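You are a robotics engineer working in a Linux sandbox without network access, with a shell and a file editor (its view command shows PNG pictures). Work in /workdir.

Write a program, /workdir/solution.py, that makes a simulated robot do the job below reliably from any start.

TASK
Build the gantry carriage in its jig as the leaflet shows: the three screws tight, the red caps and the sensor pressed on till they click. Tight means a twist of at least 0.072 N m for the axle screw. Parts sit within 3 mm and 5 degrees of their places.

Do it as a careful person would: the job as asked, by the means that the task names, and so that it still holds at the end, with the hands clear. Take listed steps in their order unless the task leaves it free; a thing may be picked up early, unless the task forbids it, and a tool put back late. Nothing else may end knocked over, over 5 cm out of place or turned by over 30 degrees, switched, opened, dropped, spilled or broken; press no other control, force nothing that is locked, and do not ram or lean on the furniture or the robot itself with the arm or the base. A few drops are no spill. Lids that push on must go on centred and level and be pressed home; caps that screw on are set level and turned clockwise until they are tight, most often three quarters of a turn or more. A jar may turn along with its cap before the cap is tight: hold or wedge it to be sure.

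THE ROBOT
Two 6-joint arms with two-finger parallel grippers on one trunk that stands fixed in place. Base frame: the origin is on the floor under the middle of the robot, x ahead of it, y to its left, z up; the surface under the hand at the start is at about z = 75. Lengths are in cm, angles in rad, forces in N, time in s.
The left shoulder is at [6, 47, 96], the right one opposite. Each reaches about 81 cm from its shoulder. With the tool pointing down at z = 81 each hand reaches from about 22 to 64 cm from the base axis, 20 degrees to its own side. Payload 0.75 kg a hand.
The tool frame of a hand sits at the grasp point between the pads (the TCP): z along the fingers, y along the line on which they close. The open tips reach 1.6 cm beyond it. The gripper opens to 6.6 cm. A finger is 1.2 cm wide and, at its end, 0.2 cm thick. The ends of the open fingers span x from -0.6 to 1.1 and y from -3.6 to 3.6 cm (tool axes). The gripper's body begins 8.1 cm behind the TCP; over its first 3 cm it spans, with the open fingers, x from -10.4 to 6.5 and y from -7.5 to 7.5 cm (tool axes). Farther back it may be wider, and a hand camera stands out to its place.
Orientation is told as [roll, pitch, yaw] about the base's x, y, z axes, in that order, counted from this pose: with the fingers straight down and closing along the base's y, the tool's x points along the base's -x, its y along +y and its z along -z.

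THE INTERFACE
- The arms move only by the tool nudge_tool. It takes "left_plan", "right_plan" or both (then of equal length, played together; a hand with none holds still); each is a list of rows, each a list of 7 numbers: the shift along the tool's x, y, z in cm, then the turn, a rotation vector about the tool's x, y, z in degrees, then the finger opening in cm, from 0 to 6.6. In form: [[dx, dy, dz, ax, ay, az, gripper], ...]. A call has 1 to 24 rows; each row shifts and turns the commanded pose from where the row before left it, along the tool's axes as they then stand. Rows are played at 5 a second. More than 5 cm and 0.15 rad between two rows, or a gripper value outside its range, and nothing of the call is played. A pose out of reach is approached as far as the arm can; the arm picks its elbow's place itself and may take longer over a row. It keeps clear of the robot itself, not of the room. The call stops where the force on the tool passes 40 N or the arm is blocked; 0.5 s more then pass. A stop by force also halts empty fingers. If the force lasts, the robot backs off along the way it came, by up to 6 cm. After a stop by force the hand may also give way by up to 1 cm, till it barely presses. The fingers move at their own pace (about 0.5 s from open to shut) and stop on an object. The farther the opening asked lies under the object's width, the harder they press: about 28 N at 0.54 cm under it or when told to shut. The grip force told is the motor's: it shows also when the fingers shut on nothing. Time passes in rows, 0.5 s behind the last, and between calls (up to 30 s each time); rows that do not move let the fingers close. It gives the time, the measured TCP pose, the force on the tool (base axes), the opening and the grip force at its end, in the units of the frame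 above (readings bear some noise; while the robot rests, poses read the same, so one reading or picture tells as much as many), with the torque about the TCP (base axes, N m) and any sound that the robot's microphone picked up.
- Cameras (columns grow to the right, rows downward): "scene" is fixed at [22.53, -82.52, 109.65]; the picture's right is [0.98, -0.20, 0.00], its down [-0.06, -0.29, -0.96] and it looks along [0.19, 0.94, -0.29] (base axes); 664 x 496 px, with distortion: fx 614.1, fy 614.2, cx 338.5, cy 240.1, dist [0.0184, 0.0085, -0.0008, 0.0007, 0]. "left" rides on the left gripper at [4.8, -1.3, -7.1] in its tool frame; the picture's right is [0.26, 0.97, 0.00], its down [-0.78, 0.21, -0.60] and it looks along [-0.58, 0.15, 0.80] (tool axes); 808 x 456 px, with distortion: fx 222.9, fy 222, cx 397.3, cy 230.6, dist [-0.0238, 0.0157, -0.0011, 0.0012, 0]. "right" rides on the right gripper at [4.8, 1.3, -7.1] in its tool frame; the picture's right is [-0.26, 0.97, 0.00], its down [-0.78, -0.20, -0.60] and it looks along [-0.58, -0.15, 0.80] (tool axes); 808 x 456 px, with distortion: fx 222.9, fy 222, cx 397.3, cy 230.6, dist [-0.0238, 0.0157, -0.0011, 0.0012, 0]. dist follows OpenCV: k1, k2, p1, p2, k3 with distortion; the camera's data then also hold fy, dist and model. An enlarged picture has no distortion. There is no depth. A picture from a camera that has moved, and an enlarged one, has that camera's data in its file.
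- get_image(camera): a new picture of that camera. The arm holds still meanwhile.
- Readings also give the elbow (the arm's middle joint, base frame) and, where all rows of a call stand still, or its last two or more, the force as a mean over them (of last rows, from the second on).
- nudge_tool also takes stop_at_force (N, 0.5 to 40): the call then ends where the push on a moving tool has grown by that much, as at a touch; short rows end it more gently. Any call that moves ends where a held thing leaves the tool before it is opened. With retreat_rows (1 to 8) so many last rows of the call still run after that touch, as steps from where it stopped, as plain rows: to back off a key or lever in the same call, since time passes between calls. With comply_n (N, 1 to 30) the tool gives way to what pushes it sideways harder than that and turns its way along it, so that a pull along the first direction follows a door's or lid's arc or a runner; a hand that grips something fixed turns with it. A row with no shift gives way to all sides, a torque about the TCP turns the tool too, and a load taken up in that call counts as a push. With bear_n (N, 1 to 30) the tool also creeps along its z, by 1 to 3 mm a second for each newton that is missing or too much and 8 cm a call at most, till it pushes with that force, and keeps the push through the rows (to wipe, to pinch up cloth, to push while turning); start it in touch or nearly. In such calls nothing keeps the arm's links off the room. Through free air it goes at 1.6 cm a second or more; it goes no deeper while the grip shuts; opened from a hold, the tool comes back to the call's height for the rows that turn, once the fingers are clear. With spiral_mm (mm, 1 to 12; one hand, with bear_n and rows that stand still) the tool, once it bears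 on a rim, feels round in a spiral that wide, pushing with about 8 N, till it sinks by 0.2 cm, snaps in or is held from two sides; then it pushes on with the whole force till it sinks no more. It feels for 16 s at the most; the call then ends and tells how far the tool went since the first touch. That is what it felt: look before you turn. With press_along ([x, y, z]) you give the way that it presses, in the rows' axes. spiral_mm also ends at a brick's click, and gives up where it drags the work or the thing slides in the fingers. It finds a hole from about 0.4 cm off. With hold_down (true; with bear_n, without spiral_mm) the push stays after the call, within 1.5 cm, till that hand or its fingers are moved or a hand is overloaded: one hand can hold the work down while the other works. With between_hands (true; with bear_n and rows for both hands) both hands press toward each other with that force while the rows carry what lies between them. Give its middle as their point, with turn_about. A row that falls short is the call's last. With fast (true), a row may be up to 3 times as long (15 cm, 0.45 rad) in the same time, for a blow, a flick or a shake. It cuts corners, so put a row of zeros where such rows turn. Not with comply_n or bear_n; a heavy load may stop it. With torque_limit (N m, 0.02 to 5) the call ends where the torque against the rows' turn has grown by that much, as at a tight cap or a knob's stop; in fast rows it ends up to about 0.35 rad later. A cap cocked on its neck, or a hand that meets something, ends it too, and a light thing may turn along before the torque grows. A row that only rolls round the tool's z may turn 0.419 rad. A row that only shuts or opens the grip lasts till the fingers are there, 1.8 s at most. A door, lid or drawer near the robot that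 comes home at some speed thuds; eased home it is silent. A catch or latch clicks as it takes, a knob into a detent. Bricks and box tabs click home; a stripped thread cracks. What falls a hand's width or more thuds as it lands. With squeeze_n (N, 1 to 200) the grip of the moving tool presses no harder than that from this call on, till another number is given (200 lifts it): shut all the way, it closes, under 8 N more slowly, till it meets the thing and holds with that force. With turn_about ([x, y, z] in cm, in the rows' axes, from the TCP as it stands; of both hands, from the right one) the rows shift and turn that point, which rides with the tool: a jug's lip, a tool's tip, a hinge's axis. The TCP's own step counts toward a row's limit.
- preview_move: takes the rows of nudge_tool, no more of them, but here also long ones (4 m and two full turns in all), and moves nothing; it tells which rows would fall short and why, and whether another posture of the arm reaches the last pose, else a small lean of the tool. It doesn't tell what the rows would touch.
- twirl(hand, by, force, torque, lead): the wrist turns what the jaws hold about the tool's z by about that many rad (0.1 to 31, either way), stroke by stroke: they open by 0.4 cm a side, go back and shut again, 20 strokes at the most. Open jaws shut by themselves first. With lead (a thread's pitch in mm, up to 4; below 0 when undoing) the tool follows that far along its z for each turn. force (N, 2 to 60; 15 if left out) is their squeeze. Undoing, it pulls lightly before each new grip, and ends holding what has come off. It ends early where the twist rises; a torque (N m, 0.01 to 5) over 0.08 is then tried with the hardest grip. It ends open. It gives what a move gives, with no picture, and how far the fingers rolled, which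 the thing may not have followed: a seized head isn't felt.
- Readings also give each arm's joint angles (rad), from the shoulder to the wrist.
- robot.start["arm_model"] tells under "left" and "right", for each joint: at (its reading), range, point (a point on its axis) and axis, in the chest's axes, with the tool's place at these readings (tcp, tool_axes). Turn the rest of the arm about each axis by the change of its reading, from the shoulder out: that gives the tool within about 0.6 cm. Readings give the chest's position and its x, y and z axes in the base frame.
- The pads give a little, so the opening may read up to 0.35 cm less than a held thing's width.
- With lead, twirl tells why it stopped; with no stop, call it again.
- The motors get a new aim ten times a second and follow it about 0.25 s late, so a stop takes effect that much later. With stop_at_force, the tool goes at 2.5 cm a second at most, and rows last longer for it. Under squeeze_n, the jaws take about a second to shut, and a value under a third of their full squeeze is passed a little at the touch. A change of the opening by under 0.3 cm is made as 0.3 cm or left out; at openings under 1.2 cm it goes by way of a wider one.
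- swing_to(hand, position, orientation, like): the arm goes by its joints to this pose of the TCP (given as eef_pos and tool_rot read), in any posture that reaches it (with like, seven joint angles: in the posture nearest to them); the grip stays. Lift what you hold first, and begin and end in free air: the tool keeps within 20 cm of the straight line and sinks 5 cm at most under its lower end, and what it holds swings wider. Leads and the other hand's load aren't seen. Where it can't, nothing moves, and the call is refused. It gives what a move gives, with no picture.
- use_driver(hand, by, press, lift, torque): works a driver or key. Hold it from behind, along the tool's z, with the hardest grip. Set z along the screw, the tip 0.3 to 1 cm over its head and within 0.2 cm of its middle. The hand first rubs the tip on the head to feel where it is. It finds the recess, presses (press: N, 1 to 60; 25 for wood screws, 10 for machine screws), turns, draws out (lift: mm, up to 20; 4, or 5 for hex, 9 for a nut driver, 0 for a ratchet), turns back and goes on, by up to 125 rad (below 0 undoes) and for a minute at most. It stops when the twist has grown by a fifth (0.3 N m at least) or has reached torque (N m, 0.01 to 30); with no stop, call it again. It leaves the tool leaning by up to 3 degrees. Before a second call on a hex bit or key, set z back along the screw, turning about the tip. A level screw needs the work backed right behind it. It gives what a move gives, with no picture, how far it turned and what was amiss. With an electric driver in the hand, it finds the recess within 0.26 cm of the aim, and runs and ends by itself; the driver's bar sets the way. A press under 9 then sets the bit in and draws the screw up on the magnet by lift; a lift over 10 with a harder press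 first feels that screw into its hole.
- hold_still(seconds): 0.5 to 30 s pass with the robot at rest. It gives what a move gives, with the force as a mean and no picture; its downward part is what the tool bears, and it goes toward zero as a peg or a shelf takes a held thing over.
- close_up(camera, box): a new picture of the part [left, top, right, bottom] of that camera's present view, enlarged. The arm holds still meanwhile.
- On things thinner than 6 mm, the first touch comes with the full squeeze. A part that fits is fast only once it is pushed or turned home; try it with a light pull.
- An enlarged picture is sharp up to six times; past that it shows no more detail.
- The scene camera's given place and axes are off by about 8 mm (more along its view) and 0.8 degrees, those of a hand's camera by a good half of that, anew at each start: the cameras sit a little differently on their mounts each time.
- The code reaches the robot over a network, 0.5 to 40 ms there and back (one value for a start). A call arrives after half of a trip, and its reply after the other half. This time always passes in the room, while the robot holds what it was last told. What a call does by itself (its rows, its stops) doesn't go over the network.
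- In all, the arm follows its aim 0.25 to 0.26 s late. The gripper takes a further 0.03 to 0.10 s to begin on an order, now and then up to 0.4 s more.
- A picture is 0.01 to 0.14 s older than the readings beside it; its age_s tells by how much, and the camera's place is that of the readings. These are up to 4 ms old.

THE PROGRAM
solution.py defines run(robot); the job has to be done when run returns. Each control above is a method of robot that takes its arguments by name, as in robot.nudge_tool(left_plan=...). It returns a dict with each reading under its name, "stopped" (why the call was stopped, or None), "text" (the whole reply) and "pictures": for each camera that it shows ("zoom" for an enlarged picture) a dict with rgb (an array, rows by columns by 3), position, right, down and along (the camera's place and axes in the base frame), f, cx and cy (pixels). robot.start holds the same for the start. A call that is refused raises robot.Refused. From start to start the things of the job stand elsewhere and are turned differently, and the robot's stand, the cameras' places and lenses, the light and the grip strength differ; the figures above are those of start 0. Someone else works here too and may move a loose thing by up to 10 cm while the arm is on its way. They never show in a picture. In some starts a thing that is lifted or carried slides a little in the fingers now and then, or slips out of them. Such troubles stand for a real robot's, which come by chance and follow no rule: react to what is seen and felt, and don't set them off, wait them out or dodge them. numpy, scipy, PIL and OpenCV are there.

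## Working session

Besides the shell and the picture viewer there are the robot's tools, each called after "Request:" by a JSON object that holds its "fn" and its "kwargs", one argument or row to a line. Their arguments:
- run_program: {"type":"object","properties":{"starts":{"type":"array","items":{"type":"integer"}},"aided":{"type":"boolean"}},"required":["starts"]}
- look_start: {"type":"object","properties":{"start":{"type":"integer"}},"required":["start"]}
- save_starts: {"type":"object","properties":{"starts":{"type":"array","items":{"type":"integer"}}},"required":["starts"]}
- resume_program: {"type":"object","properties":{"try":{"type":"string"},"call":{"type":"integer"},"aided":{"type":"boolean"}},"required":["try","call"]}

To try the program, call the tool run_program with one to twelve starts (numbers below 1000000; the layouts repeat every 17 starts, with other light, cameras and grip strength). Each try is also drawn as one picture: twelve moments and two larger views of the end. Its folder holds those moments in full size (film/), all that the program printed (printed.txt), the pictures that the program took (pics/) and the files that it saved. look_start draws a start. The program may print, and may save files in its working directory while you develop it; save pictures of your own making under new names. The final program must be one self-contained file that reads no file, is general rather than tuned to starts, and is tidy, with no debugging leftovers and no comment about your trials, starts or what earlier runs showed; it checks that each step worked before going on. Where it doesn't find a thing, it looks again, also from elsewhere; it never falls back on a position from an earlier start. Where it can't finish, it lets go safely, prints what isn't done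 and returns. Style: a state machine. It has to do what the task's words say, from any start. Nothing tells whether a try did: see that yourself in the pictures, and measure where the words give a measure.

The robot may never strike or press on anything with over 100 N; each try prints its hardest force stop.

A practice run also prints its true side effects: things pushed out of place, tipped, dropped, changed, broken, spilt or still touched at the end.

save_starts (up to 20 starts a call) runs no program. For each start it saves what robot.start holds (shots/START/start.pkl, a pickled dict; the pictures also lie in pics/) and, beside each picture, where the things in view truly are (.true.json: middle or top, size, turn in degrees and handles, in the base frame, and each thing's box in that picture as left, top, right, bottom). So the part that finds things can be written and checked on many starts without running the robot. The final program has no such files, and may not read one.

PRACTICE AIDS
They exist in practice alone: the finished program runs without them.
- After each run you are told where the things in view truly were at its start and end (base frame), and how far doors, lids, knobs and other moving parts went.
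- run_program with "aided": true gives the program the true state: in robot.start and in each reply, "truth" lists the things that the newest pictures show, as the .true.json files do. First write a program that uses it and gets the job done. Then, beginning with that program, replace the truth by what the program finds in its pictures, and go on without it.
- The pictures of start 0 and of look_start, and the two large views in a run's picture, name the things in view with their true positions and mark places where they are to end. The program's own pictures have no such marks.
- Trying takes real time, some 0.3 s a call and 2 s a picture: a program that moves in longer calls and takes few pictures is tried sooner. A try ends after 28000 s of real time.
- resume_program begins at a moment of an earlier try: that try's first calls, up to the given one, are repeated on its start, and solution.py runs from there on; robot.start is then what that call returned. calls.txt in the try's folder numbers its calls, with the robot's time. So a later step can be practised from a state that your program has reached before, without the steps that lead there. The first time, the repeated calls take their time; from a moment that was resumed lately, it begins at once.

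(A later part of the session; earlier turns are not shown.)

```bash
cd /workdir/dev/src; cat 70_plan.py 80_survey.py 85_steps.py
```

```text
# --------------------------------------------------------------------------------------- planning

GAP = 0.9  # how much wider than a part the fingers open
HOVER = 3.0
BRUSH = 0.45  # how much room may be lacking where there is no other way
RELAY_COST = 6.0
DRAG_COST = 10.0
AWKWARD = 9.0  # the cost from which on a part is hard to pick


class Purpose(Enum):
    FIT = auto()
    RELAY = auto()
    DRAG = auto()


@dataclass
class Move:
    """One carrying of a part: by which hand and grasp, from which pose to which."""
    hand: Hand
    part: Part
    grasp: Grasp
    source: np.ndarray
    target: np.ndarray
    purpose: Purpose
    cost: float


def grasp_costs(hand, relief, kind, pose, rise=HOVER, precise=False, tight=False):
    """What speaks against holding a part at this pose, for each of its symmetries and grasps."""
    tools = pose @ kind.symmetries[:, None] @ np.array([grasp.pose for grasp in kind.grasps])
    costs = np.full(tools.shape[:2], np.inf)
    widths = np.array([grasp.width for grasp in kind.grasps])
    for width in np.unique(widths):
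        rolls = tools[..., 2, 1] * (1 if width > 0 else 0.3)  # shut fingers need not be level
        chosen = (widths == width) & (abs(rolls) < 0.52) & (tools[..., 2, 2] < -0.57)
        tool = tools[chosen]
        postures = hand.arm.solve(tool)
        cost = np.maximum(hand.arm.strain(postures), hand.arm.strain(hand.arm.solve(lifted(tool, rise))))
        cost += 0.4 * (angle_between(tool[:, :3, 2], -UP) / deg(30)) ** 2 + 30 * rolls[chosen] ** 2
        cost += np.clip(norm((origin(tool) - hand.arm.shoulder)[:, :2], axis=1) / 15 - 3.3, 0, None) ** 2
        sight = apply(tool, TIP) - origin(tool @ hand.nominal_mount)
        cost += (0.8 if precise else 0.2) * (angle_between(sight, -UP) / deg(30)) ** 2
        reached = np.isfinite(cost)
        if reached.any():
            room = relief.room(hand, postures[reached], gripper_cloud(hand, width + GAP, tight))
            cost[reached] += np.where(room < -BRUSH * tight, np.inf, 3 * np.clip(1 - room / 1.1, 0, 1) ** 2 - 25 * room * (room < 0))
        costs[chosen] = np.where(reached, cost, np.inf)
    return costs + [grasp.cost for grasp in kind.grasps]


def pressing_grasp(hands, relief, kind, seat):
    """The hand, the opening and the tool's pose in the part's frame with which to press a part into its seat."""
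    opening = {CAP: 0.0, SENSOR: 1.7}.get(kind, 1.25)
    grasps = [grasp for lean in LEANS
              for grasp in pinches(2 * kind.middle, opening - GAP, 0, [lean], offsets=[-0.35 * np.sign(lean)])]
    costs = np.array([grasp_costs(hand, relief, replace(kind, grasps=grasps), lifted(seat, 0.2)) for hand in hands])
    costs += np.abs(LEANS) / 8
    if not np.isfinite(costs.min()):
        raise Trouble(f'no hand has room to press the {kind.name}')
    h, symmetry, g = np.unravel_index(costs.argmin(), costs.shape)
    return hands[h], opening, kind.symmetries[symmetry] @ grasps[g].pose


def free_places(relief, kind, count=10):
    """Places on the bench, well apart, where there is room to set a part down."""
    places = lattice((26, 50), (-36, 36), (relief.level + 0.2,) * 2)[::2]
    merit = np.minimum(relief.distance(places) - kind.radius, 5) - 0.02 * abs(places[:, 1])
    merit[relief.distance(places) < kind.radius + 1.5] = -np.inf
    for _ in range(count):
        if np.isfinite(merit.max()):
            place = places[merit.argmax()]
            merit[norm(places - place, axis=1) < 7] = -np.inf
            yield place - 0.2 * UP


def picking_costs(hands, relief, part, kind, tight=False):
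    """What speaks against picking a part with each hand, symmetry and grasp of a kind. Failed attitudes count too."""
    costs = np.array([grasp_costs(hand, relief, kind, part.pose, tight=tight) for hand in hands])
    tools = part.pose @ kind.symmetries[:, None] @ np.array([grasp.pose for grasp in kind.grasps])
    return costs + sum(2.5 * np.exp(-3 * ((tools - failed)[..., :3, :3] ** 2).sum((2, 3))) for failed in part.failed_grasps)


def plan_move(hands, relief, part, seat, lead_in, relays):
    """The first move of the cheapest way to bring a part to its seat, if allowed by way of other places."""
    kind = part.kind

    def costs_at(pose, rise=HOVER, precise=False):
        return np.array([grasp_costs(hand, relief, kind, pose, rise, precise) for hand in hands])

    poses, costs, rest = [seat], [costs_at(seat, lead_in + 1.5, True)], np.zeros(1)
    if relays:
        for place, tip in itertools.product(free_places(relief, kind), kind.rests):
            for yaw in np.arange(0, 360, 30) if tip else np.arange(0, 360 / kind.folds, 20):
                poses.append(kind.lying(place, deg(yaw), tip))
                costs.append(costs_at(poses[-1]))
        rest = np.r_[0, np.full(len(poses) - 1, np.inf)]
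    least = np.array(costs).min(2)
    for _ in range(2 * relays):
        onward = (least + rest[:, None, None]).min(0)
        rest[1:] = RELAY_COST + (least[1:] + onward).min((1, 2))
    picking = picking_costs(hands, relief, part, kind)
    totals = picking.min(1) + least + rest[:, None, None]
    node, h, g = np.unravel_index(totals.argmin(), totals.shape)
    return Move(hands[h], part, kind.grasps[g], part.pose @ kind.symmetries[picking[h, :, g].argmin()],
                poses[node] @ kind.symmetries[costs[node][h, :, g].argmin()], Purpose.RELAY if node else Purpose.FIT, totals.min())


def rough_grasps(part):
    """Grasps across a part from all sides, with the fingertips just off the mat. Those that meet it squarely are best."""
    if part.kind is PLATE:
        return PLATE.grasps
    points, grasps = apply(part.pose, part.kind.shape.points), []
    offsets = 0.32 * np.array(list(itertools.product((-1, 0, 1), (-1, 0, 1), (0,))))
    for angle in deg(np.arange(0, 360, 15)):
        side = turn(2, heading(part.pose[:3, 1]) + angle)
        low, high = np.percentile(apply(invert(side), points), (0, 100), axis=0)
        width = np.ceil(5 * (high - low)[1] - 0.1) / 5
        tips = fingers(width + GAP, 0.02).points - TIP
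        askew = 3 * np.sin(2 * angle) ** 2 + np.sin(angle) ** 2 if len(part.kind.tips) > 1 else 0
        for pitch, roll in itertools.product(deg(np.arange(-54, 55, 3)), (-1, 0, 1)):
            attitude = pointing(0, pitch, roll * min(0.4 / width, 0.2))
            place = np.r_[(low + high)[:2] / 2 + (0.25 * np.sin(pitch), 0), low[2] + 0.1 - (tips @ attitude[2, :3]).min()]
            poses = invert(part.pose) @ side @ shift(place + offsets) @ attitude @ shift(-TIP)
            grasps += [Grasp(pose, width, askew + 4 * norm(offset), rough=True) for pose, offset in zip(poses, offsets)]
    return grasps


def plan_clearing(hands, relief, part):
    """The cheapest move that takes a part from an awkward place to one where it is easy to pick."""
    kind = replace(part.kind, folds=1, grasps=rough_grasps(part))
    picking = picking_costs(hands, relief, part, kind, tight=True)[:, 0]
    best = picking.min(0).argsort()[:20]
    kind.grasps, picking = [kind.grasps[g] for g in best], picking[:, best]
    moves = [Move(hands[0], part, kind.grasps[0], part.pose, part.pose, Purpose.RELAY, np.inf)]
    for place, yaw in itertools.product(free_places(relief, part.kind), deg(np.arange(0, 360, 30))):
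        target = shift(place * (1, 1, 0)) @ turn(2, yaw) @ shift(part.middle * (-1, -1, 0)) @ part.pose
        totals = picking + [grasp_costs(hand, relief, kind, target, tight=True)[0] for hand in hands]
        if totals.min() < min(move.cost for move in moves):
            h, g = np.unravel_index(totals.argmin(), totals.shape)
            onward = min(grasp_costs(hand, relief, part.kind, target).min() for hand in hands)
            moves.append(Move(hands[h], part, kind.grasps[g], part.pose, target, Purpose.RELAY, totals.min() + onward))
    return min(moves, key=lambda move: move.cost)


def dragging_grasps(hand, part, direction):
    """Ways to set the shut fingertips on the mat behind a part, or on top of a wheel."""
    points = apply(part.pose, part.kind.shape.points)
    if part.kind is WHEEL:
        contact = np.r_[(part.middle + 0.75 * direction)[:2], points[:, 2].max()]
    else:
        contact = np.r_[(part.middle + (((points - part.middle) @ direction).min() - 0.8) * direction)[:2], points[:, 2].min()]
    swings, leans, spins = deg(np.mgrid[-48:49:4, 0:55:3, 0:360:8]).reshape(3, -1)
    attitudes = pointing(heading(contact - hand.arm.shoulder) + swings, leans) @ turn(2, spins)
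    lowest = apply(attitudes, fingers(0, 0.02).points - TIP)[..., 2].min(1)
    tools = shift(contact + np.outer(0.1 - lowest, UP)) @ attitudes @ shift(-TIP)
    edgewise = (attitudes[:, :3, 0] @ direction) ** 2 * (part.kind is not WHEEL)
    return [Grasp(pose, -GAP, 2 * cost, rough=True) for pose, cost in zip(invert(part.pose) @ tools, edgewise)]


def plan_dragging(hands, relief, part):
    """The cheapest way to drag a part that cannot be gripped where it lies towards a place where it can."""
    moves = [Move(hands[0], part, None, part.pose, part.pose, Purpose.DRAG, np.inf)]
    upright, foot = part.kind if len(part.kind.tips) == 1 else CAP, np.r_[part.middle[:2], relief.level]
    for hand, direction in itertools.product(hands, circle(1, 0, corners=16)):
        kind = replace(part.kind, folds=1, grasps=dragging_grasps(hand, part, direction))
        costs = picking_costs([hand], relief, part, kind, tight=True)[0, 0]
        best = costs.argsort()[:200]
        kind.grasps, costs = [kind.grasps[g] for g in best], costs[best]
        for length in range(1, 7):
            target, place = shift(length * direction) @ part.pose, foot + length * direction
            costs = np.maximum(costs, grasp_costs(hand, relief, kind, target, tight=True)[0])
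            if relief.distance(place + 0.2 * UP) < part.kind.radius or not np.isfinite(costs.min()):
                break
            onward = min(grasp_costs(other, relief, upright, shift(place), tight=True).min() for other in hands)
            moves.append(Move(hand, part, kind.grasps[costs.argmin()], part.pose, target, Purpose.DRAG,
                              DRAG_COST + costs.min() + min(onward, 30 - length) + (length - 4.5) ** 2 / 3))
    return min(moves, key=lambda move: move.cost)


def driving_attitude(hand, relief, head):
    """The heading of the upright driver over a screw's head with which the hand is most at ease."""
    attitudes = turn(2, heading(head - hand.arm.shoulder) + deg(np.arange(-60, -9, 5)))
    postures = np.array([hand.arm.solve(moved_to(attitudes, head + height * UP) @ DRIVER.grasps[0].pose) for height in (-1, 3)])
    costs = hand.arm.strain(postures).max(0)
    reached = np.isfinite(costs)
    if not reached.any():
        raise Trouble('the driver does not reach the screw')
    costs[reached] += 10 * np.clip(1 - relief.room(hand, postures[0, reached], gripper_cloud(hand, DRIVER.grasps[0].width)), 0, None)
    print('    attitude', np.arange(-60, -9, 5)[costs.argmin()], costs.min(), np.degrees(postures[0, costs.argmin()]))  # DEV
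    return attitudes[costs.argmin()]


def plan_freeing(hands, relief, part):
    """Carries a part from an awkward place if that can be done, else drags it."""
    move = plan_clearing(hands, relief, part)
    return move if move.cost < 2 * DRAG_COST else min(move, plan_dragging(hands, relief, part), key=lambda move: move.cost)


# ----------------------------------------------------------------------------------------- survey

SURVEY_HEIGHT = BENCH_TOP + 26
WORK_MIDDLE = np.array([42.0, 0.0, BENCH_TOP])
# A view is given by the swing of the lean away from the arm's line, that lean and the hand's spin, in degrees.
JIG_VIEWS = ((0, 20, 0), (30, 25, -70), (-30, 25, 70), (0, 35, 150))
BENCH_VIEWS = (((34, 38), (0, 0, 0)), ((58, 38), (0, 20, 0)), ((40, 26), (0, 10, 60)), ((30, 10), (0, 15, 0)),
               ((46, 6), (0, 20, 0)), ((58, 8), (0, 30, 0)), ((56, 22), (0, 30, -60)), ((68, 20), (0, 25, 90)),
               ((66, 36), (0, 12, 90)), ((64, -2), (0, 32, 90)), ((40, 24), (0, 0, 90)), ((26, 30), (0, 0, 90)))


def overlooking(hand, point, height, view):
    """A posture at this height of the tool, with the point in the camera's free view."""
    swing, lean, spin = deg(view)
    attitude = pointing(heading(point - hand.arm.shoulder) + hand.side * swing, lean) @ turn(2, hand.side * spin)
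    sight, eye = apply(attitude, [-0.12, 0, 1]), origin(attitude @ hand.mount())
    return hand.arm.solve(moved_to(attitude, point - eye - sight * (point[2] - height - eye[2]) / sight[2]))


def parked(hand):
    return hand.arm.solve(shift([29, 45 * hand.side, SURVEY_HEIGHT + 2]) @ pointing(0))


def glide(hand, posture):
    """Goes to a posture above everything on the bench and comes to rest; tells whether it is in reach."""
    if not np.isfinite(hand.arm.strain(posture)):
        return False
    hand.follow([posture])
    hand.rest()
    return True


def sight_fingers(hand, calibration):
    """Finds the hand's own fingers, first in the whole picture and then in an enlarged one."""
    hand.set_fingers(4.0)
    shape, picture = fingers(hand.opening), hand.look()
    rough = picture.best_match(shape, picture.tool @ shift(np.outer(np.linspace(-1.2, 1.2, 7), UP)), spread(0.7, 0.5),
                               slide=35, reach=6)
    picture = hand.zoom(apply(rough.pose, fingers(4.0, 2.5).points))
    guesses = shift(np.outer((0, -0.04, 0.04), apply(rough.pose, TIP) - origin(picture.camera))) @ rough.pose
    match = picture.best_match(shape, guesses, spread(0.7, 0.4), slide=30, reach=40)
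    if match.score > 0.9:
        calibration.add(picture, match, of_jig=False)


def calibrate(hands):
    """Calibrates both hands and returns the jig's pose."""
    calibration = Calibration(hands)
    for hand in hands:
        hand.anchor(max(SURVEY_HEIGHT + 1 - origin(hand.pose)[2], 0))
        glide(hand, parked(hand))
    for hand in hands:
        for place, view in BENCH_VIEWS:
            sight_fingers(hand, calibration)
            if calibration.count(hand, of_jig=False):
                break
            glide(hand, overlooking(hand, np.r_[place[0], place[1] * hand.side, BENCH_TOP], SURVEY_HEIGHT, view))
        hand.grip = 0.0
        for attempt, view in enumerate(2 * JIG_VIEWS):
            middle = WORK_MIDDLE + [0, 4 * attempt * hand.side, 0] if calibration.jig is None else origin(calibration.jig)
            if glide(hand, overlooking(hand, middle, SURVEY_HEIGHT, view)):
                picture = hand.look() if calibration.jig is None else hand.zoom(middle + lathe([(13, 0), (13, 4)]))
                if match := spot_jig(picture, BENCH_TOP):
                    calibration.add(picture, match)
            if calibration.count(hand, of_jig=True) >= len(JIG_VIEWS):
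                break
        glide(hand, parked(hand))
        if calibration.count(hand, of_jig=True) < 2 or not calibration.count(hand, of_jig=False):
            raise Trouble(f'the {hand.name} hand could not be calibrated on the jig')
    calibration.solve()
    return calibration


def survey(hands, bench, offset=(0, 0), near=None):
    """Scans the whole bench, or only what lies near a point. The hands begin and end parked."""
    for hand in hands:
        hand.grip = 0.0
        for place, view in BENCH_VIEWS:
            point = np.r_[np.add(place, offset) * (1, hand.side), bench.level]
            if (near is None or norm(point - near) < 20) and glide(hand, overlooking(hand, point, SURVEY_HEIGHT, view)):
                bench.scan(hand)
        glide(hand, parked(hand))


# ---------------------------------------------------------------------------------------- leaflet

class State(Enum):
    PREPARE = auto()
    NEXT_STEP = auto()
    SEARCH = auto()
    CLEAR = auto()
    PLAN = auto()
    SIGHT_POSTS = auto()
    APPROACH = auto()
    DRAG = auto()
    PICK = auto()
    SET_DOWN = auto()
    FIT = auto()
    PRESS = auto()
    INSPECT = auto()
    LOOK_AGAIN = auto()
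    LAY_PLATE = auto()
    INSPECT_PLATE = auto()
    SHIFT_PLATE = auto()
    TAKE_DRIVER = auto()
    LIFT_DRIVER = auto()
    AIM_DRIVER = auto()
    DRIVE = auto()
    RETURN_DRIVER = auto()
    STEP_DONE = auto()
    RECOVER = auto()
    RECOVER_DRIVER = auto()
    FINISH = auto()
    DONE = auto()


@dataclass
class Step:
    """A step of the job, the state it begins in and the place of its part on the jig or on the plate."""
    name: str
    begins: State
    kind: Kind = None
    place: np.ndarray = None
    lead_in: float = 0.0  # how far above its place the part engages
    on_plate: bool = False


LAYING_PLATE = Step(PLATE.name, State.PLAN, PLATE, shift(POST_TOP * UP))
TAKING_DRIVER = Step('taking the electric driver', State.TAKE_DRIVER, DRIVER)


def leaflet():
    posts = list(zip(('rear left', 'rear right', 'front'), POSTS))
    pins = list(zip(('left', 'right'), PINS))
    spacers = (ROUND_SPACER, ROUND_SPACER, HEX_SPACER)
    yield Step('laying the parts ready', State.CLEAR)
    for layer, kinds, z in (('lower ', spacers, 1.4), ('', (WHEEL,) * 3, 2.4), ('upper ', spacers, 3.5)):
        for (name, post), kind in zip(posts, kinds):
            yield Step(f'{layer}{kind.name} on the {name} post', State.PLAN, kind, shift([*post, z]) @ turn(2, deg(30)),
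                       POST_TOP - z)
    yield LAYING_PLATE
    for name, post in posts:
        yield Step(f'{SCREW.name} in the {name} post', State.PLAN, SCREW, shift([*post, 0]), PLATE_TOP, True)
    yield TAKING_DRIVER
    for name, post in posts:
        yield Step(f'tightening the {name} screw', State.AIM_DRIVER, DRIVER, shift([*post, 0]), on_plate=True)
    yield Step('putting the electric driver back', State.RETURN_DRIVER, DRIVER)
    for name, pin in pins:
        yield Step(f'{IDLER.name} on the {name} pin', State.PLAN, IDLER, shift([*pin, PIN_FOOT]), PIN_TOP - PIN_FOOT, True)
    yield Step(SENSOR.name, State.PLAN, SENSOR, shift([*STUD, PLATE_TOP]), STUD_TOP - PLATE_TOP, True)
    for name, pin in pins:
        yield Step(f'{CAP.name} on the {name} pin', State.PLAN, CAP, shift([*pin, 2.3]), PIN_TOP - 2.3, True)
```

```bash
cd /workdir/dev/src; sed -n 1,330p 90_assembly.py
```

```text
# ---------------------------------------------------------------------------------- state machine

class Assembly:
    """Each state has a method of its name, which does its work, checks it and returns the next state."""
    # How often a state may be entered for one step of the leaflet before the job is given up.
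    PATIENCE = {State.PREPARE: 3, State.SEARCH: 4, State.PLAN: 40, State.PRESS: 4, State.SHIFT_PLATE: 6,
                State.TAKE_DRIVER: 6, State.LIFT_DRIVER: 8, State.AIM_DRIVER: 10, State.RETURN_DRIVER: 4, State.RECOVER: 20}
    MOST_TROUBLES = 80

    def __init__(self, robot):
        self.robot = robot
        self.hands = [Hand(robot, 'left'), Hand(robot, 'right')]
        self.steps = list(leaflet())
        self.state, self.visits = State.PREPARE, Counter()
        self.step, self.hand = self.steps[0], self.hands[0]
        self.bench = self.move = self.part = None
        self.posts = self.plate = None  # the poses of the jig and the plate as the working hand last saw them
        self.in_hand = None  # the held part's pose in the tool frame
        self.searches = self.troubles = 0

    def advance(self):
        self.visits[self.state] += 1
        if self.visits[self.state] > self.PATIENCE.get(self.state, np.inf) or self.troubles > self.MOST_TROUBLES:
            self.state = State.FINISH
        try:
            self.state = getattr(self, self.state.name.lower())()
        except (Trouble, self.robot.Refused, ValueError, cv2.error) as trouble:
            isinstance(trouble, (ValueError, cv2.error)) and print(__import__('traceback').format_exc()[-700:])  # DEV
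            print(f'{self.step.name}: {trouble}')
            self.troubles += 1
            self.state = State.DONE if self.state is State.FINISH else State.RECOVER

    # .................................................................................... moving

    @property
    def laid_plate(self):
        return next(part for part in self.bench.parts if part.kind is PLATE and part.fitted)

    @property
    def support(self):
        """The shape and pose of what the present step's part goes onto."""
        return (PLATE_SHAPE, self.laid_plate.pose) if self.step.on_plate else (JIG, self.bench.jig)

    def travel(self, hand, posture):
        """Takes a hand to a posture, with the other one out of its way."""
        for other in self.hands:
            if other is not hand and abs(other.posture - parked(other)).max() > 0.1:
                self.go(other, parked(other))
        self.go(hand, posture)

    def go(self, hand, posture):
        held = self.part if self.in_hand is not None and hand is self.hand else None
        surface = gripper_cloud(hand, max(hand.grip, hand.opening))
        if held:
            surface = np.vstack([surface, cloud(apply(self.in_hand, held.kind.shape.surface), 0.5, 0.4)])
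        relief = Relief(self.bench, held)
        if not np.isfinite(posture).all() or relief.room(hand, posture[None], surface) < -1.0:
            raise Trouble(f'the {hand.name} hand cannot get there')
        way, stride = relief.route(hand, posture, surface)
        print('      way', origin(hand.arm.pose(way)).round().tolist(), stride)  # DEV
        hand.follow(way, stride=stride)
        hand.rest()

    def holds_part(self):
        return self.in_hand is not None and self.move.grasp.holds(self.hand.opening)

    def grip_part(self, pose):
        """Shuts the fingers on the part, which lies at this pose."""
        hand, grasp = self.hand, self.move.grasp
        hand.set_fingers(0.0)
        print('    gripped', hand.opening, 10 * hand.miss(pose @ grasp.pose, TIP)[3:])  # DEV
        if not grasp.holds(hand.opening):
            raise Trouble(f'the {self.part.kind.name} was not gripped')
        in_hand = invert(hand.pose) @ pose
        self.in_hand = shift([0, -apply(in_hand, apply(grasp.pose, TIP))[1], 0]) @ in_hand

    def let_go(self):
        self.part.pose = self.hand.pose @ self.in_hand
        self.hand.set_fingers(self.move.grasp.width + GAP)
        self.in_hand = None

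    def graze(self):
        """Lowers the fingertips onto the mat beside a low part. Where they touch tells how far off the part is."""
        hand, move = self.hand, self.move
        sight = self.part.middle - origin(hand.pose @ hand.mount())
        tool = move.source @ move.grasp.pose
        tool = lifted(tool, apply(move.source, self.part.kind.shape.points)[:, 2].min()
                      - apply(tool, fingers(hand.grip, 0.3).points)[:, 2].min())
        hand.settle(lifted(tool, 0.5), across=0.12, height=0.2, tries=3)
        felt = hand.sink(tool, TIP, 0.6)
        print('    felt %.2f' % felt, 10 * hand.miss(tool, TIP)[3:])  # DEV
        slide = shift(sight * np.clip(felt, -0.6, 0.4) / sight[2])
        move.source, tool = slide @ move.source, slide @ tool
        hand.settle(lifted(tool, 0.2), across=0.1, height=0.15, tries=4, push=0)
        hand.step_towards(lifted(tool, -0.05), push=1)

    def draw_bit(self):
        """Draws the bit out of the recess, turning it back within its play so that it does not bind."""
        hand = self.hand
        for _ in range(4):
            hand.rest()
            tip = shift(origin(hand.pose @ self.in_hand))
            tool = tip @ turn(2, deg(3)) @ invert(tip) @ hand.pose
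            hand.follow(hand.arm.solve(lifted(tool, np.array([0, 0, 0.5, 1.0, 1.6, 2.2]))), push=0)
            print('    drawn', -hand.miss(tool, TIP)[5], hand.force)  # DEV
            if hand.miss(tool, TIP)[5] < -1.2:
                return hand.rest()
        raise Trouble('the bit sticks in the screw')

    def release_driver(self):
        """Opens the fingers and draws the hand straight back from the driver."""
        hand = self.hand
        hand.payload, hand.grip, self.in_hand, self.move = 0.0, Hand.OPEN, None, None
        self.bench.parts = [part for part in self.bench.parts if part.kind is not DRIVER]
        hand.rest()
        hand.follow(hand.arm.solve(hand.pose @ shift(np.outer((-1.5, -3, -5, -7), UP))))
        hand.rest()

    # ................................................................................... looking

    def sight(self, picture, shape, pose):
        """Where the jig or the plate, which is thought to be at this pose, shows in a picture."""
        if self.in_hand is not None:
            self.part.pose = self.hand.pose @ self.in_hand
        options = dict(sigma=spread(0.5, 0.6), screens=self.bench.screens(picture, shape), reach=6)
        match = picture.match(shape, pose, slide=12, **options)
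        if match.score < 0.8:
            guesses = [match.pose, *shift(np.vstack([circle(0.35, 0, corners=6), circle(0.7, 0, corners=8)])) @ pose]
            match = picture.best_match(shape, guesses, **options)
        print('    support %.2f' % match.score, 10 * origin(invert(pose) @ match.pose), np.degrees(to_twist(invert(pose) @ match.pose)[:3]))  # DEV
        if match.score < 0.6:
            raise Trouble('the carriage cannot be made out')
        return match.pose

    def sight_support(self):
        return self.sight(self.hand.look(), *self.support)

    def look_over_posts(self):
        """A picture from just above where the plate is laid."""
        self.travel(self.hand, self.hand.arm.solve(lifted(self.move.target @ self.move.grasp.pose, HOVER)))
        return self.hand.look()

    def sight_part(self):
        """Looks closely at the part to be moved; tells whether it lies as the move assumes."""
        bench, move, part, kind = self.bench, self.move, self.part, self.part.kind
        picture = self.hand.zoom(part.middle + lathe([(kind.radius + 0.8, z) for z in (-0.8, 0.8)]))
        match = bench.locate(picture, kind, [move.source], 1.0)
        print('    located %.2f' % match.score, 10 * (origin(match.pose) - origin(move.source)))  # DEV
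        if len(kind.tips) > 1 and match.score < 0.9:
            place = np.r_[apply(match.pose, kind.middle)[:2], bench.level]
            other = bench.locate(picture, kind, kind.guesses(place, 0), 0.5)
            if (other.score > max(match.score + 0.04, kind.least_score)
                    and angle_between(other.pose[:3, 2], match.pose[:3, 2]) > deg(20)):
                print('    lies otherwise %.2f %.2f' % (other.score, match.score))  # DEV
                part.pose = kind.settled(other.pose, bench.level)
                return False
        if match.score < kind.least_score - 0.07:
            bench.parts.remove(part)
            bench.scan(self.hand)
            return False
        turned = norm(to_twist(match.pose @ invert(move.source))[:3])
        move.source, part.pose = match.pose, kind.settled(match.pose, bench.level)
        return turned < deg(12)

    def sight_held(self, fresh=False):
        """Measures how the part sits between the fingers. An earlier measure stands unless the part has slid."""
        hand, kind = self.hand, self.part.kind
        if not self.holds_part():
            raise Trouble(f'the {kind.name} has slipped out of the fingers')
        picture = hand.zoom(apply(hand.pose @ self.in_hand, kind.middle + 1.6 * (kind.shape.points - kind.middle)))
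        pivot, scale = picture.tool @ shift(apply(self.in_hand @ self.move.grasp.pose, TIP)), picture.focal[0] / 10
        options = dict(screens=picture.screens(0.08), pivot=pivot, reach=int(0.07 * scale) + 3)
        crosswise = np.cross(self.in_hand[:3, 2], [0, 1, 0])
        sways, slips, sigma = (0,), np.zeros((1, 3)), spread((1, 6, 1), (0.2, 0.04, 0.08))
        if kind is SCREW:
            sways, slips, sigma = (0, -10, 10), np.outer((0, -0.1, 0.1), (1, 0, 0)), spread(6, (0.2, 0.04, 0.08))
        elif kind is PLATE:
            slips, sigma = np.outer((0, -0.5, 0.5, 1.0), UP), spread((1, 6, 1), (0.4, 0.04, 0.4))
        guesses = [pivot @ from_twist(np.r_[deg(sway * crosswise + [0, pitch, 0]), slip]) @ invert(pivot)
                   @ picture.tool @ self.in_hand for pitch in (0, -10, 10) for sway in sways for slip in slips]
        match = max(picture.best_match(kind.close_shape, guesses, sigma, **options),
                    picture.best_match(kind.close_shape, guesses[::len(sways)], sigma, slide=int(0.35 * scale), **options),
                    key=lambda match: match.score)
        print('    held %.2f' % match.score, 10 * (origin(invert(picture.tool) @ match.pose) - origin(self.in_hand)), np.degrees(to_twist(invert(picture.tool) @ match.pose @ invert(self.in_hand))[:3]))  # DEV
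        if not fresh and kind is not PLATE:
            unmoved = picture.match(kind.close_shape, guesses[0], spread(0.1, 0.005), **options)
            print('    unmoved %.2f' % unmoved.score)  # DEV
            if unmoved.score > max(match.score - 0.12, 0.45):
                return
        if match.score < (0.7 if kind is PLATE else 0.5):
            raise Trouble(f'the {kind.name} does not sit between the fingers')
        self.in_hand = invert(picture.tool) @ match.pose

    def sight_screw(self, picture, screens):
        """The match of the present step's screw in its hole, loose or run down."""
        loose = self.plate @ self.step.place
        match = picture.best_match(SCREW_SHAPE, lifted(loose, -np.linspace(0, SCREW_TRAVEL, 4)), spread(1, (0.08, 0.08, 0.2)),
                                   screens=[*screens, (PLATE_SHAPE, self.plate, 0)], reach=8, slide=10)
        print('    head %.2f' % match.score, origin(invert(loose) @ match.pose))  # DEV
        return match

    @staticmethod
    def sight_driver(picture, guess, sigma, screens=()):
        match = picture.best_match(DRIVER_SHAPE, lifted(guess, np.array([0, -0.7, 0.7])), sigma, slide=20, reach=8,
                                   screens=[*picture.screens(), *screens], pivot=guess @ shift(DRIVER_GRIP * UP))
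        print('    driver %.2f' % match.score, 10 * origin(invert(guess) @ match.pose), np.degrees(to_twist(invert(guess) @ match.pose)[:3]))  # DEV
        if match.score < 0.7:
            raise Trouble('the electric driver cannot be made out')
        return match.pose

    def sight_standing_driver(self):
        stand = self.bench.jig @ STAND_PLACE
        return self.sight_driver(self.hand.look(), stand @ DRIVER_PLACE, spread(1.5, 1.0), [(STAND_BLOCK, stand, 0.1)])

    def sight_held_driver(self):
        """Measures how the driver sits between the fingers. Returns the picture."""
        if not self.holds_part():
            raise Trouble('the electric driver has slipped out of the fingers')
        picture = self.hand.look()
        self.in_hand = invert(picture.tool) @ self.sight_driver(picture, picture.tool @ self.in_hand,
                                                                spread((0.5, 3, 0.5), (0.5, 0.05, 0.7)))
        return picture

    # .................................................................................... states

    def prepare(self):
        self.bench = None
        bench = Bench(calibrate(self.hands).jig)
        survey(self.hands, bench)
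        self.bench = bench
        print('parts', [len(self.bench.loose(kind)) for kind in KINDS])  # DEV
        return State.NEXT_STEP

    def next_step(self):
        if not self.steps:
            return State.FINISH
        self.step = self.steps[0]
        if self.in_hand is None:
            self.move = None
        return self.step.begins

    def search(self):
        """Surveys the bench again, each time from other places."""
        for hand in self.hands:
            self.go(hand, parked(hand))
        self.searches += 1
        if self.visits[State.SEARCH] == 3:
            self.bench.parts = [part for part in self.bench.parts if part.fitted]
        survey(self.hands, self.bench, 4 * np.array([np.cos(2.4 * self.searches), np.sin(2.4 * self.searches)]))
        print('parts', [len(self.bench.loose(kind)) for kind in KINDS])  # DEV
        return State.NEXT_STEP

    def begin(self, move):
        self.move, self.hand, self.part = move, move.hand, move.part
        self.hand.grip = move.grasp.width + GAP
        print('    move', self.hand.name, move.part.kind.name, move.purpose.name, 'rough' * move.grasp.rough, '%.1f' % move.cost, origin(move.source), origin(move.target), 'tilts', [round(np.degrees(angle_between((p @ move.grasp.pose)[:3, 2], -UP))) for p in (move.source, move.target)])  # DEV
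        return State.SIGHT_POSTS if move.purpose is Purpose.FIT and move.part.kind is PLATE else State.APPROACH

    def clear(self):
        """Sees that all parts are there, and takes those from their places that would be hard to pick in their turn."""
        placings = [step for step in self.steps if step.begins is State.PLAN]
        wanted = Counter(step.kind for step in placings)
        if self.visits[State.SEARCH] < 2 and any(len(self.bench.loose(kind)) < wanted[kind] for kind in KINDS):
            return State.SEARCH
        built = [(step.kind.shape, lifted(self.bench.jig, POST_TOP * step.on_plate) @ step.place) for step in placings]
        for kind in KINDS if self.visits[State.CLEAR] < 16 else ():
            last = max(k for k, step in enumerate(placings) if step.kind is kind)
            for part in self.bench.loose(kind)[:wanted[kind]]:
                if picking_costs(self.hands, Relief(self.bench, part, built[:last]), part, kind).min() > AWKWARD:
                    move = plan_freeing(self.hands, Relief(self.bench, part), part)
                    if np.isfinite(move.cost):
                        return self.begin(move)
        return State.STEP_DONE

    def plan(self):
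        """Chooses among the surest parts: one that can be fitted at once, else by way of other places."""
        if self.step.kind is SCREW and self.visits[State.FIT] >= 2:  # the plate may have shifted on the posts
            self.laid_plate.fitted = False
            self.steps.insert(0, LAYING_PLATE)
            return State.NEXT_STEP
        seat = self.support[1] @ self.step.place
        wanted = sum(step.kind is self.step.kind and step.begins is State.PLAN for step in self.steps)
        choices = [(self.hands, Relief(self.bench, part), part) for part in self.bench.loose(self.step.kind)[:wanted]]
        for planner, limit in ((partial(plan_move, seat=seat, lead_in=self.step.lead_in, relays=False), RELAY_COST + 2),
                               (partial(plan_move, seat=seat, lead_in=self.step.lead_in, relays=True), np.inf),
                               (plan_freeing, np.inf)):
            moves = [move for choice in choices if (move := planner(*choice)).cost < limit]
            if moves:
                return self.begin(min(moves, key=lambda move: move.cost))
        print('    no move for', [part.middle for part in self.bench.loose(self.step.kind)])  # DEV
        return State.SEARCH

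    def sight_posts(self):
        """Sees where the jig is from the posture in which the plate will be laid, for the plate will hide it."""
        self.posts = self.sight(self.look_over_posts(), JIG, self.bench.jig)
        return State.APPROACH

    def approach(self):
        hand, move = self.hand, self.move
        self.travel(hand, hand.arm.solve(lifted(move.source @ move.grasp.pose, HOVER)))
        planned = self.part.middle
        self.bench.scan(hand)
        move.source = shift(self.part.middle - planned) @ move.source
        if self.part not in self.bench.parts or not self.sight_part():
            return State.NEXT_STEP
        hand.settle(lifted(move.source @ move.grasp.pose, 1.3), across=0.2, height=0.3)
        if self.part.kind is SCREW:
            hand.rest()
            if not self.sight_part():
                return State.NEXT_STEP
        return State.DRAG if move.purpose is Purpose.DRAG else State.PICK

    def drag(self):
        """Drags the part over the mat with the shut fingertips, and looks where it has got to."""
        hand, move = self.hand, self.move
        tool, way = move.source @ move.grasp.pose, origin(move.target - move.source) * (1, 1, 0)
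        hand.settle(lifted(tool, 0.4), across=0.12, height=0.2, tries=3)
        felt = hand.sink(tool, TIP, 0.8)
        print('    felt %.2f' % felt, 10 * hand.miss(tool, TIP)[3:])  # DEV
        hand.follow(hand.arm.solve(shift(np.linspace(way / 20, way, 20)) @ lifted(tool, felt)), push=3 if self.part.kind is WHEEL else 1)
        print('    dragged', 10 * hand.miss(shift(way) @ tool, TIP)[3:], hand.force)  # DEV
        hand.rise(HOVER)
        self.part.pose = move.target
        self.go(hand, parked(hand))
        self.bench.parts.remove(self.part)
        survey([hand], self.bench, near=self.part.middle)
        return State.NEXT_STEP

    def pick(self):
        hand, move = self.hand, self.move
```

```bash
cd /workdir/dev/src; sed -n 331,660p 90_assembly.py
```

```text
        if self.part.kind is SCREW or move.grasp.rough:
            self.graze()
        else:
            hand.step_towards(lifted(move.source @ move.grasp.pose, 0.5))
            hand.settle(move.source @ move.grasp.pose, across=0.1, height=0.1, tries=4, push=0)
        self.grip_part(move.source)
        hand.rise(HOVER)
        hand.rest()
        if not move.grasp.rough:
            self.sight_held(fresh=True)
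        elif not self.holds_part():
            raise Trouble(f'the {self.part.kind.name} has slipped out of the fingers')
        return State.SET_DOWN if move.purpose is Purpose.RELAY else State.LAY_PLATE if self.part.kind is PLATE else State.FIT

    def put_down(self, tool):
        """Lowers the held part onto the bench, where the tool has about this pose, and lets go."""
        self.hand.sink(tool, TIP, 0.8)
        self.hand.rest()
        self.let_go()
        self.part.pose = self.part.kind.settled(self.part.pose, self.bench.level)
        self.hand.rise(HOVER)

    def set_down(self):
        hand, tool = self.hand, self.move.target @ self.move.grasp.pose
        self.travel(hand, hand.arm.solve(lifted(tool, HOVER)))
        hand.step_towards(lifted(tool, 1.5 if self.part.kind is PLATE else 0.9), push=0)
        self.put_down(tool)
        return State.NEXT_STEP

    def feel_in(self, tool):
        """Lowers the held part onto its post or into its hole until the tool is at this pose; tells whether it went."""
        hand, point, lead_in = self.hand, origin(self.in_hand), self.step.lead_in
        hand.settle(lifted(tool, lead_in + 0.25), point, across=0.12, height=0.12, tries=3)
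        for depth in (0.45, 1.0):
            if depth < lead_in and hand.wobble_towards(lifted(tool, lead_in - depth), point, 0.1) > depth / 2:
                return False
        if self.part.kind.clicks:
            hand.wobble_towards(tool, point, 0.05)
            return True
        return any(hand.wobble_towards(lifted(tool, -0.2), point, radius) < 0.45 for radius in (0.05, 0.12, 0.2))

    def fit(self):
        hand, kind, lead_in = self.hand, self.part.kind, self.step.lead_in
        place = invert(self.support[1]) @ self.move.target
        self.travel(hand, hand.arm.solve(lifted(self.move.target @ invert(self.in_hand), lead_in + 1.5)))
        hand.heard_click = False
        for attempt in range(12):
            self.sight_held()
            tool = shift(spiral(attempt - 2) / 2) @ self.sight_support() @ place @ invert(self.in_hand)
            if self.feel_in(tool):
                print('    attempts', attempt + 1, 'stays above', -10 * hand.miss(tool, origin(self.in_hand))[5])  # DEV
                if kind.clicks:
                    hand.push_home((7, 11, 15))
                self.let_go()
                self.part.pose, self.part.fitted = self.move.target, True
                hand.rise(lead_in + 1.5)
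                return State.PRESS if kind.clicks and not hand.heard_click else State.INSPECT
            hand.rise(hand.miss(tool, origin(self.in_hand))[5] + lead_in + 0.8)
            hand.rest()
        raise Trouble(f'the {kind.name} does not go on')

    def press(self):
        """Presses the part home from above, harder and harder until it clicks."""
        kind = self.part.kind
        hand, opening, grasp = pressing_grasp(self.hands, Relief(self.bench, self.part), kind, self.part.pose)
        self.hand, hand.grip, hand.heard_click = hand, opening, False
        place = invert(self.support[1]) @ self.part.pose @ grasp
        self.travel(hand, hand.arm.solve(lifted(self.part.pose @ grasp, self.step.lead_in + 1.5)))
        tool = self.sight_support() @ place
        hand.settle(lifted(tool, self.step.lead_in + 0.2), across=0.08, height=0.15)
        hand.step_towards(lifted(tool, self.step.lead_in / 2), push=0)
        hand.step_towards(tool, push=2)
        hand.push_home((10, 15, 20, 24, 28) if kind.clicks else (4, 8))
        hand.rise(self.step.lead_in + 1.5)
        hand.grip = 3.5
        return State.INSPECT

    def inspect(self):
        """Sees that the part sits in its place."""
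        hand, kind = self.hand, self.part.kind
        hand.rest()
        support = self.sight_support()
        seat = support @ self.step.place
        picture = hand.zoom(apply(seat, kind.middle + 1.5 * (kind.shape.points - kind.middle)))
        if kind is SCREW:
            self.plate = support
            return State.STEP_DONE if self.sight_screw(picture, picture.screens()).score > 0.55 else State.LOOK_AGAIN
        match = picture.best_match(kind.shape, lifted(seat, np.array([0, 0.5])), spread((1, 1, 5), (0.1, 0.1, 0.5)),
                                   screens=picture.screens(), reach=14)
        print('    inspected %.2f' % match.score, 10 * origin(invert(seat) @ match.pose), np.degrees(to_twist(invert(seat) @ match.pose)[:3]), hand.heard_click)  # DEV
        if kind.clicks and hand.heard_click:
            return State.STEP_DONE
        if match.score < 0.4:
            return State.LOOK_AGAIN
        flush = origin(invert(seat) @ match.pose)[2] < (0.2 if kind.clicks else 0.4)
        return State.STEP_DONE if flush and self.visits[State.PRESS] >= 2 * kind.clicks else State.PRESS

    def look_again(self):
        """Looks from elsewhere for a part that does not show in its place, and in the end gives it up."""
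        hand, middle, looks = self.hand, self.part.middle, self.visits[State.LOOK_AGAIN] % len(JIG_VIEWS)
        if not looks:
            self.bench.parts.remove(self.part)
            raise Trouble(f'the {self.part.kind.name} is not in its place')
        self.travel(hand, overlooking(hand, middle, middle[2] + 6, JIG_VIEWS[looks - 1]))
        return State.INSPECT

    def lay_plate(self):
        hand, seat = self.hand, self.posts @ self.step.place
        self.travel(hand, hand.arm.solve(lifted(seat @ invert(self.in_hand), 1.5)))
        self.sight_held()
        tool, point = seat @ invert(self.in_hand), origin(self.in_hand)
        hand.settle(lifted(tool, 0.3), point, across=0.05, height=0.15, tries=6)
        hand.step_towards(lifted(tool, -0.05), point, push=1)
        hand.settle(tool, point, across=0.04, height=0.2, tries=4, push=1)
        print('    laid', 10 * hand.miss(tool, point)[3:], np.degrees(hand.miss(tool, point)[:3]))  # DEV
        if abs(hand.miss(tool, point)[5]) > 0.4:
            raise Trouble('the plate does not come to lie on the posts')
        self.let_go()
        self.part.pose, self.part.fitted = self.move.target, True
        hand.rise(HOVER)
        return State.INSPECT_PLATE

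    def inspect_plate(self):
        """Sees that the holes of the plate lie over the posts."""
        seat, holes = self.posts @ self.step.place, np.c_[POSTS, np.zeros(3)]
        self.plate = self.sight(self.look_over_posts(), PLATE_SHAPE, seat)
        offset = from_twist(to_twist(invert(seat) @ self.plate) * [0, 0, 1, 1, 1, 0])
        self.part.pose = self.bench.jig @ self.step.place @ offset
        worst = norm(apply(offset, holes) - holes, axis=1).max()
        print('    worst hole %.2f' % worst)  # DEV
        return State.SHIFT_PLATE if worst > 0.09 + 0.025 * self.visits[State.SHIFT_PLATE] else State.STEP_DONE

    def shift_plate(self):
        """Takes the plate up once more, to lay it better."""
        hand, tool = self.hand, self.plate @ self.move.grasp.pose
        hand.settle(lifted(tool, 1.3), across=0.15, height=0.3, tries=3)
        hand.settle(tool, across=0.08, height=0.15, push=0)
        self.grip_part(self.plate)
        self.part.fitted = False
        hand.rise(1.0)
        return State.LAY_PLATE

    def take_driver(self):
        """Grips the electric driver from the side."""
        hand, grasp = self.hands[1], DRIVER.grasps[0]
        self.hand, hand.grip = hand, Hand.OPEN
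        home, tries = self.bench.jig @ STAND_PLACE @ DRIVER_PLACE, self.visits[State.TAKE_DRIVER] - 1
        self.travel(hand, hand.arm.solve(home @ shift([-7, 1.5 * np.sin(2.4 * tries), tries % 3]) @ grasp.pose))
        home = self.sight_standing_driver()
        self.part = Part(DRIVER, home, fitted=True)
        self.move = Move(hand, self.part, grasp, home, home, Purpose.RELAY, 0.0)
        hand.follow(hand.arm.solve(home @ shift(np.outer((-7, -5, -3, -1.5, 0), (1, 0, 0))) @ grasp.pose))
        hand.settle(home @ grasp.pose, across=0.1, height=0.2)
        self.grip_part(home)
        hand.payload, self.move.source = DRIVER_WEIGHT, hand.pose @ self.in_hand
        self.bench.parts.append(self.part)
        return State.LIFT_DRIVER

    def lift_driver(self):
        """Lifts the driver out of its stand and notes where it stood."""
        hand, tool = self.hand, self.move.source @ invert(self.in_hand)
        heights = np.arange(1.0, STAND_TOP + 1.5)
        hand.follow(hand.arm.solve(lifted(tool, heights[heights >= min(-hand.miss(tool, TIP)[5], heights[-1])])), push=0)
        hand.rest()
        self.sight_held_driver()
        self.move.source = tool @ self.in_hand
        hand.follow([hand.arm.solve(shift(-7 * self.move.source[:3, 0]) @ hand.pose)])
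        return State.STEP_DONE

    def aim_driver(self):
        """Brings the tip of the driver over the head of the screw."""
        hand, head = self.hand, self.step.place @ shift(SCREW_LENGTH * UP)
        attitude = driving_attitude(hand, Relief(self.bench, self.part), origin(self.support[1] @ head))
        self.travel(hand, hand.arm.solve(moved_to(attitude, origin(self.support[1] @ head) + 2 * UP) @ invert(self.in_hand)))
        self.plate = self.sight(self.sight_held_driver(), *self.support)
        hand.settle(moved_to(attitude, origin(self.plate @ head) + 1.2 * UP) @ invert(self.in_hand), origin(self.in_hand),
                    across=0.15, height=0.25, tries=3)
        hand.rest()
        picture = hand.zoom(apply(self.plate @ head, lathe([(1.2, -1), (1.2, 4)])))
        driver = picture.tool @ self.in_hand
        driver = picture.match(DRIVER_SHAPE, driver, spread((0.3, 0.3, 0.2), 0.03), reach=8, pivot=lifted(driver, 10)).pose
        print('    tip', 10 * (origin(driver) - origin(picture.tool @ self.in_hand)))  # DEV
        self.in_hand = invert(picture.tool) @ driver
        screw = self.sight_screw(picture, [(DRIVER_SHAPE, driver, 0.05)])
        aim = apply(screw.pose, SCREW_LENGTH * UP) if screw.score > 0.6 else origin(self.plate @ head)
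        self.move.target = moved_to(attitude, aim + 0.6 * spiral(self.visits[State.DRIVE] - 1))
        return State.DRIVE

    def drive(self):
        """Presses the driver, which starts under pressure, into the head and follows it down until the clutch clicks.

        A click that comes before the screw has gone its whole way counts only when it is heard a second time.
        """
        hand, tip, tool = self.hand, origin(self.in_hand), self.move.target @ invert(self.in_hand)
        hand.settle(lifted(tool, 0.35), tip, across=0.07, height=0.15)
        SCENE(self, 'a', self.move.target)  # DEV
        for height in (-0.05, -0.2):
            hand.step_towards(lifted(tool, height), tip, push=0)
        SCENE(self, 'b', self.move.target)  # DEV
        hand.heard_click = False
        for push in np.minimum(np.arange(4, 50, 2), 14):
            hand.step_towards(lifted(tool, -hand.miss(tool, tip)[5] - 0.15), tip, push=push)
            if hand.heard_click:
                break
        SCENE(self, 'c', self.move.target)  # DEV
        print('    ends at %.2f' % -hand.miss(tool, tip)[5], hand.heard_click)  # DEV
        run_down = hand.miss(tool, tip)[5] > SCREW_TRAVEL + 0.15
        self.draw_bit()
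        SCENE(self, 'd', self.move.target)  # DEV
        if not hand.heard_click:
            raise Trouble('the clutch does not click')
        return State.STEP_DONE if run_down or self.visits[State.DRIVE] > 1 else State.AIM_DRIVER

    def return_driver(self):
        """Feels the driver back into its hole in the stand, lets go and sees that it stands."""
        hand, home = self.hand, self.move.source
        over = lifted(home, STAND_TOP + 1)
        if norm((origin(hand.pose @ self.in_hand) - origin(over))[:2]) > 3:
            self.travel(hand, hand.arm.solve(over @ shift([-7, 0, 0]) @ invert(self.in_hand)))
            hand.follow(hand.arm.solve(over @ shift(np.outer((-4, -2, 0), (1, 0, 0))) @ invert(self.in_hand)))
        else:
            hand.rise(origin(over - hand.pose @ self.in_hand)[2])
        for attempt in range(12):
            hand.rest()
            self.sight_held_driver()
            tip, tool = origin(self.in_hand), shift(3 * spiral(attempt)) @ home @ invert(self.in_hand)
            hand.settle(lifted(tool, STAND_TOP), tip, across=0.1, height=0.2, tries=4)
            SCENE(self, 'r', lifted(home, STAND_TOP))  # DEV
            for height in STAND_TOP - np.array([0.8, 1.6]):
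                hand.step_towards(lifted(tool, height), tip, push=0)
            if -hand.miss(tool, tip)[5] < STAND_TOP - 1.1:
                break
            hand.rise(1.2)
        else:
            raise Trouble('the driver does not go into its stand')
        hand.follow(hand.arm.solve(lifted(tool, np.linspace(STAND_TOP - 2.5, 0.5, 6))), push=0)
        hand.settle(tool, tip, across=0.2, height=0.12, tries=3, push=0)
        if hand.miss(tool, tip)[5] < -1.5:
            raise Trouble('the driver sticks in its stand')
        self.release_driver()
        self.sight_standing_driver()
        return State.STEP_DONE

    def step_done(self):
        self.steps.pop(0)
        self.visits.clear()
        return State.NEXT_STEP

    def recover(self):
        """Frees the hand after trouble, so that the step can be taken up again."""
        hand, move, bench = self.hand, self.move, self.bench
        if bench is None:
            return State.PREPARE
        if self.step.kind is DRIVER:
            return State.RECOVER_DRIVER
        if move:
            move.part.failed_grasps.append(move.source @ move.grasp.pose)
            move.part.credit *= 0.8
        if self.holds_part():
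            hand.rise(1.0)
            move.target = move.source
            return State.SET_DOWN
        if move and move.part in bench.loose() and (self.in_hand is not None or len(move.part.failed_grasps) > 4):
            bench.parts.remove(move.part)
        self.in_hand = None
        hand.set_fingers(min(max(hand.grip, hand.opening + GAP), Hand.OPEN))
        hand.anchor()
        hand.rise(HOVER)
        hand.rest()
        bench.scan(hand)
        if move and move.part.fitted and move.part in bench.parts:
            return State.INSPECT_PLATE if move.part.kind is PLATE else State.INSPECT
        return State.NEXT_STEP

    def recover_driver(self):
        """Frees the driver after trouble. One that is no longer in the hand is sought in its stand."""
        if self.holds_part():
            self.draw_bit()
            return State.LIFT_DRIVER if self.step is TAKING_DRIVER else State.NEXT_STEP
        if self.steps[0] is not TAKING_DRIVER:
            self.steps.insert(0, TAKING_DRIVER)
        if self.move:
            self.release_driver()
        return State.NEXT_STEP

    def finish(self):
        """Puts back what is still held and takes the hands away."""
        hand = self.hand
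        if self.holds_part() and self.part.kind is DRIVER:
            with suppress(Trouble):
                self.return_driver()
        if self.holds_part():
            tool = self.move.source @ self.move.grasp.pose
            with suppress(Trouble):
                self.travel(hand, hand.arm.solve(lifted(tool, 1.5)))
            self.put_down(lifted(hand.pose, hand.miss(tool, TIP)[5]))
        if hand.opening < 1.2:
            hand.set_fingers(1.6)
        for hand in self.hands if self.bench else ():
            with suppress(Trouble):
                hand.rise(HOVER)
                self.go(hand, parked(hand))
        return State.DONE


def run(robot):
    assembly = Assembly(robot)
    while assembly.state is not State.DONE:
        assembly.advance()
    print('Not done: ' + '; '.join(step.name for step in assembly.steps) if assembly.steps else 'The carriage is built.')
```

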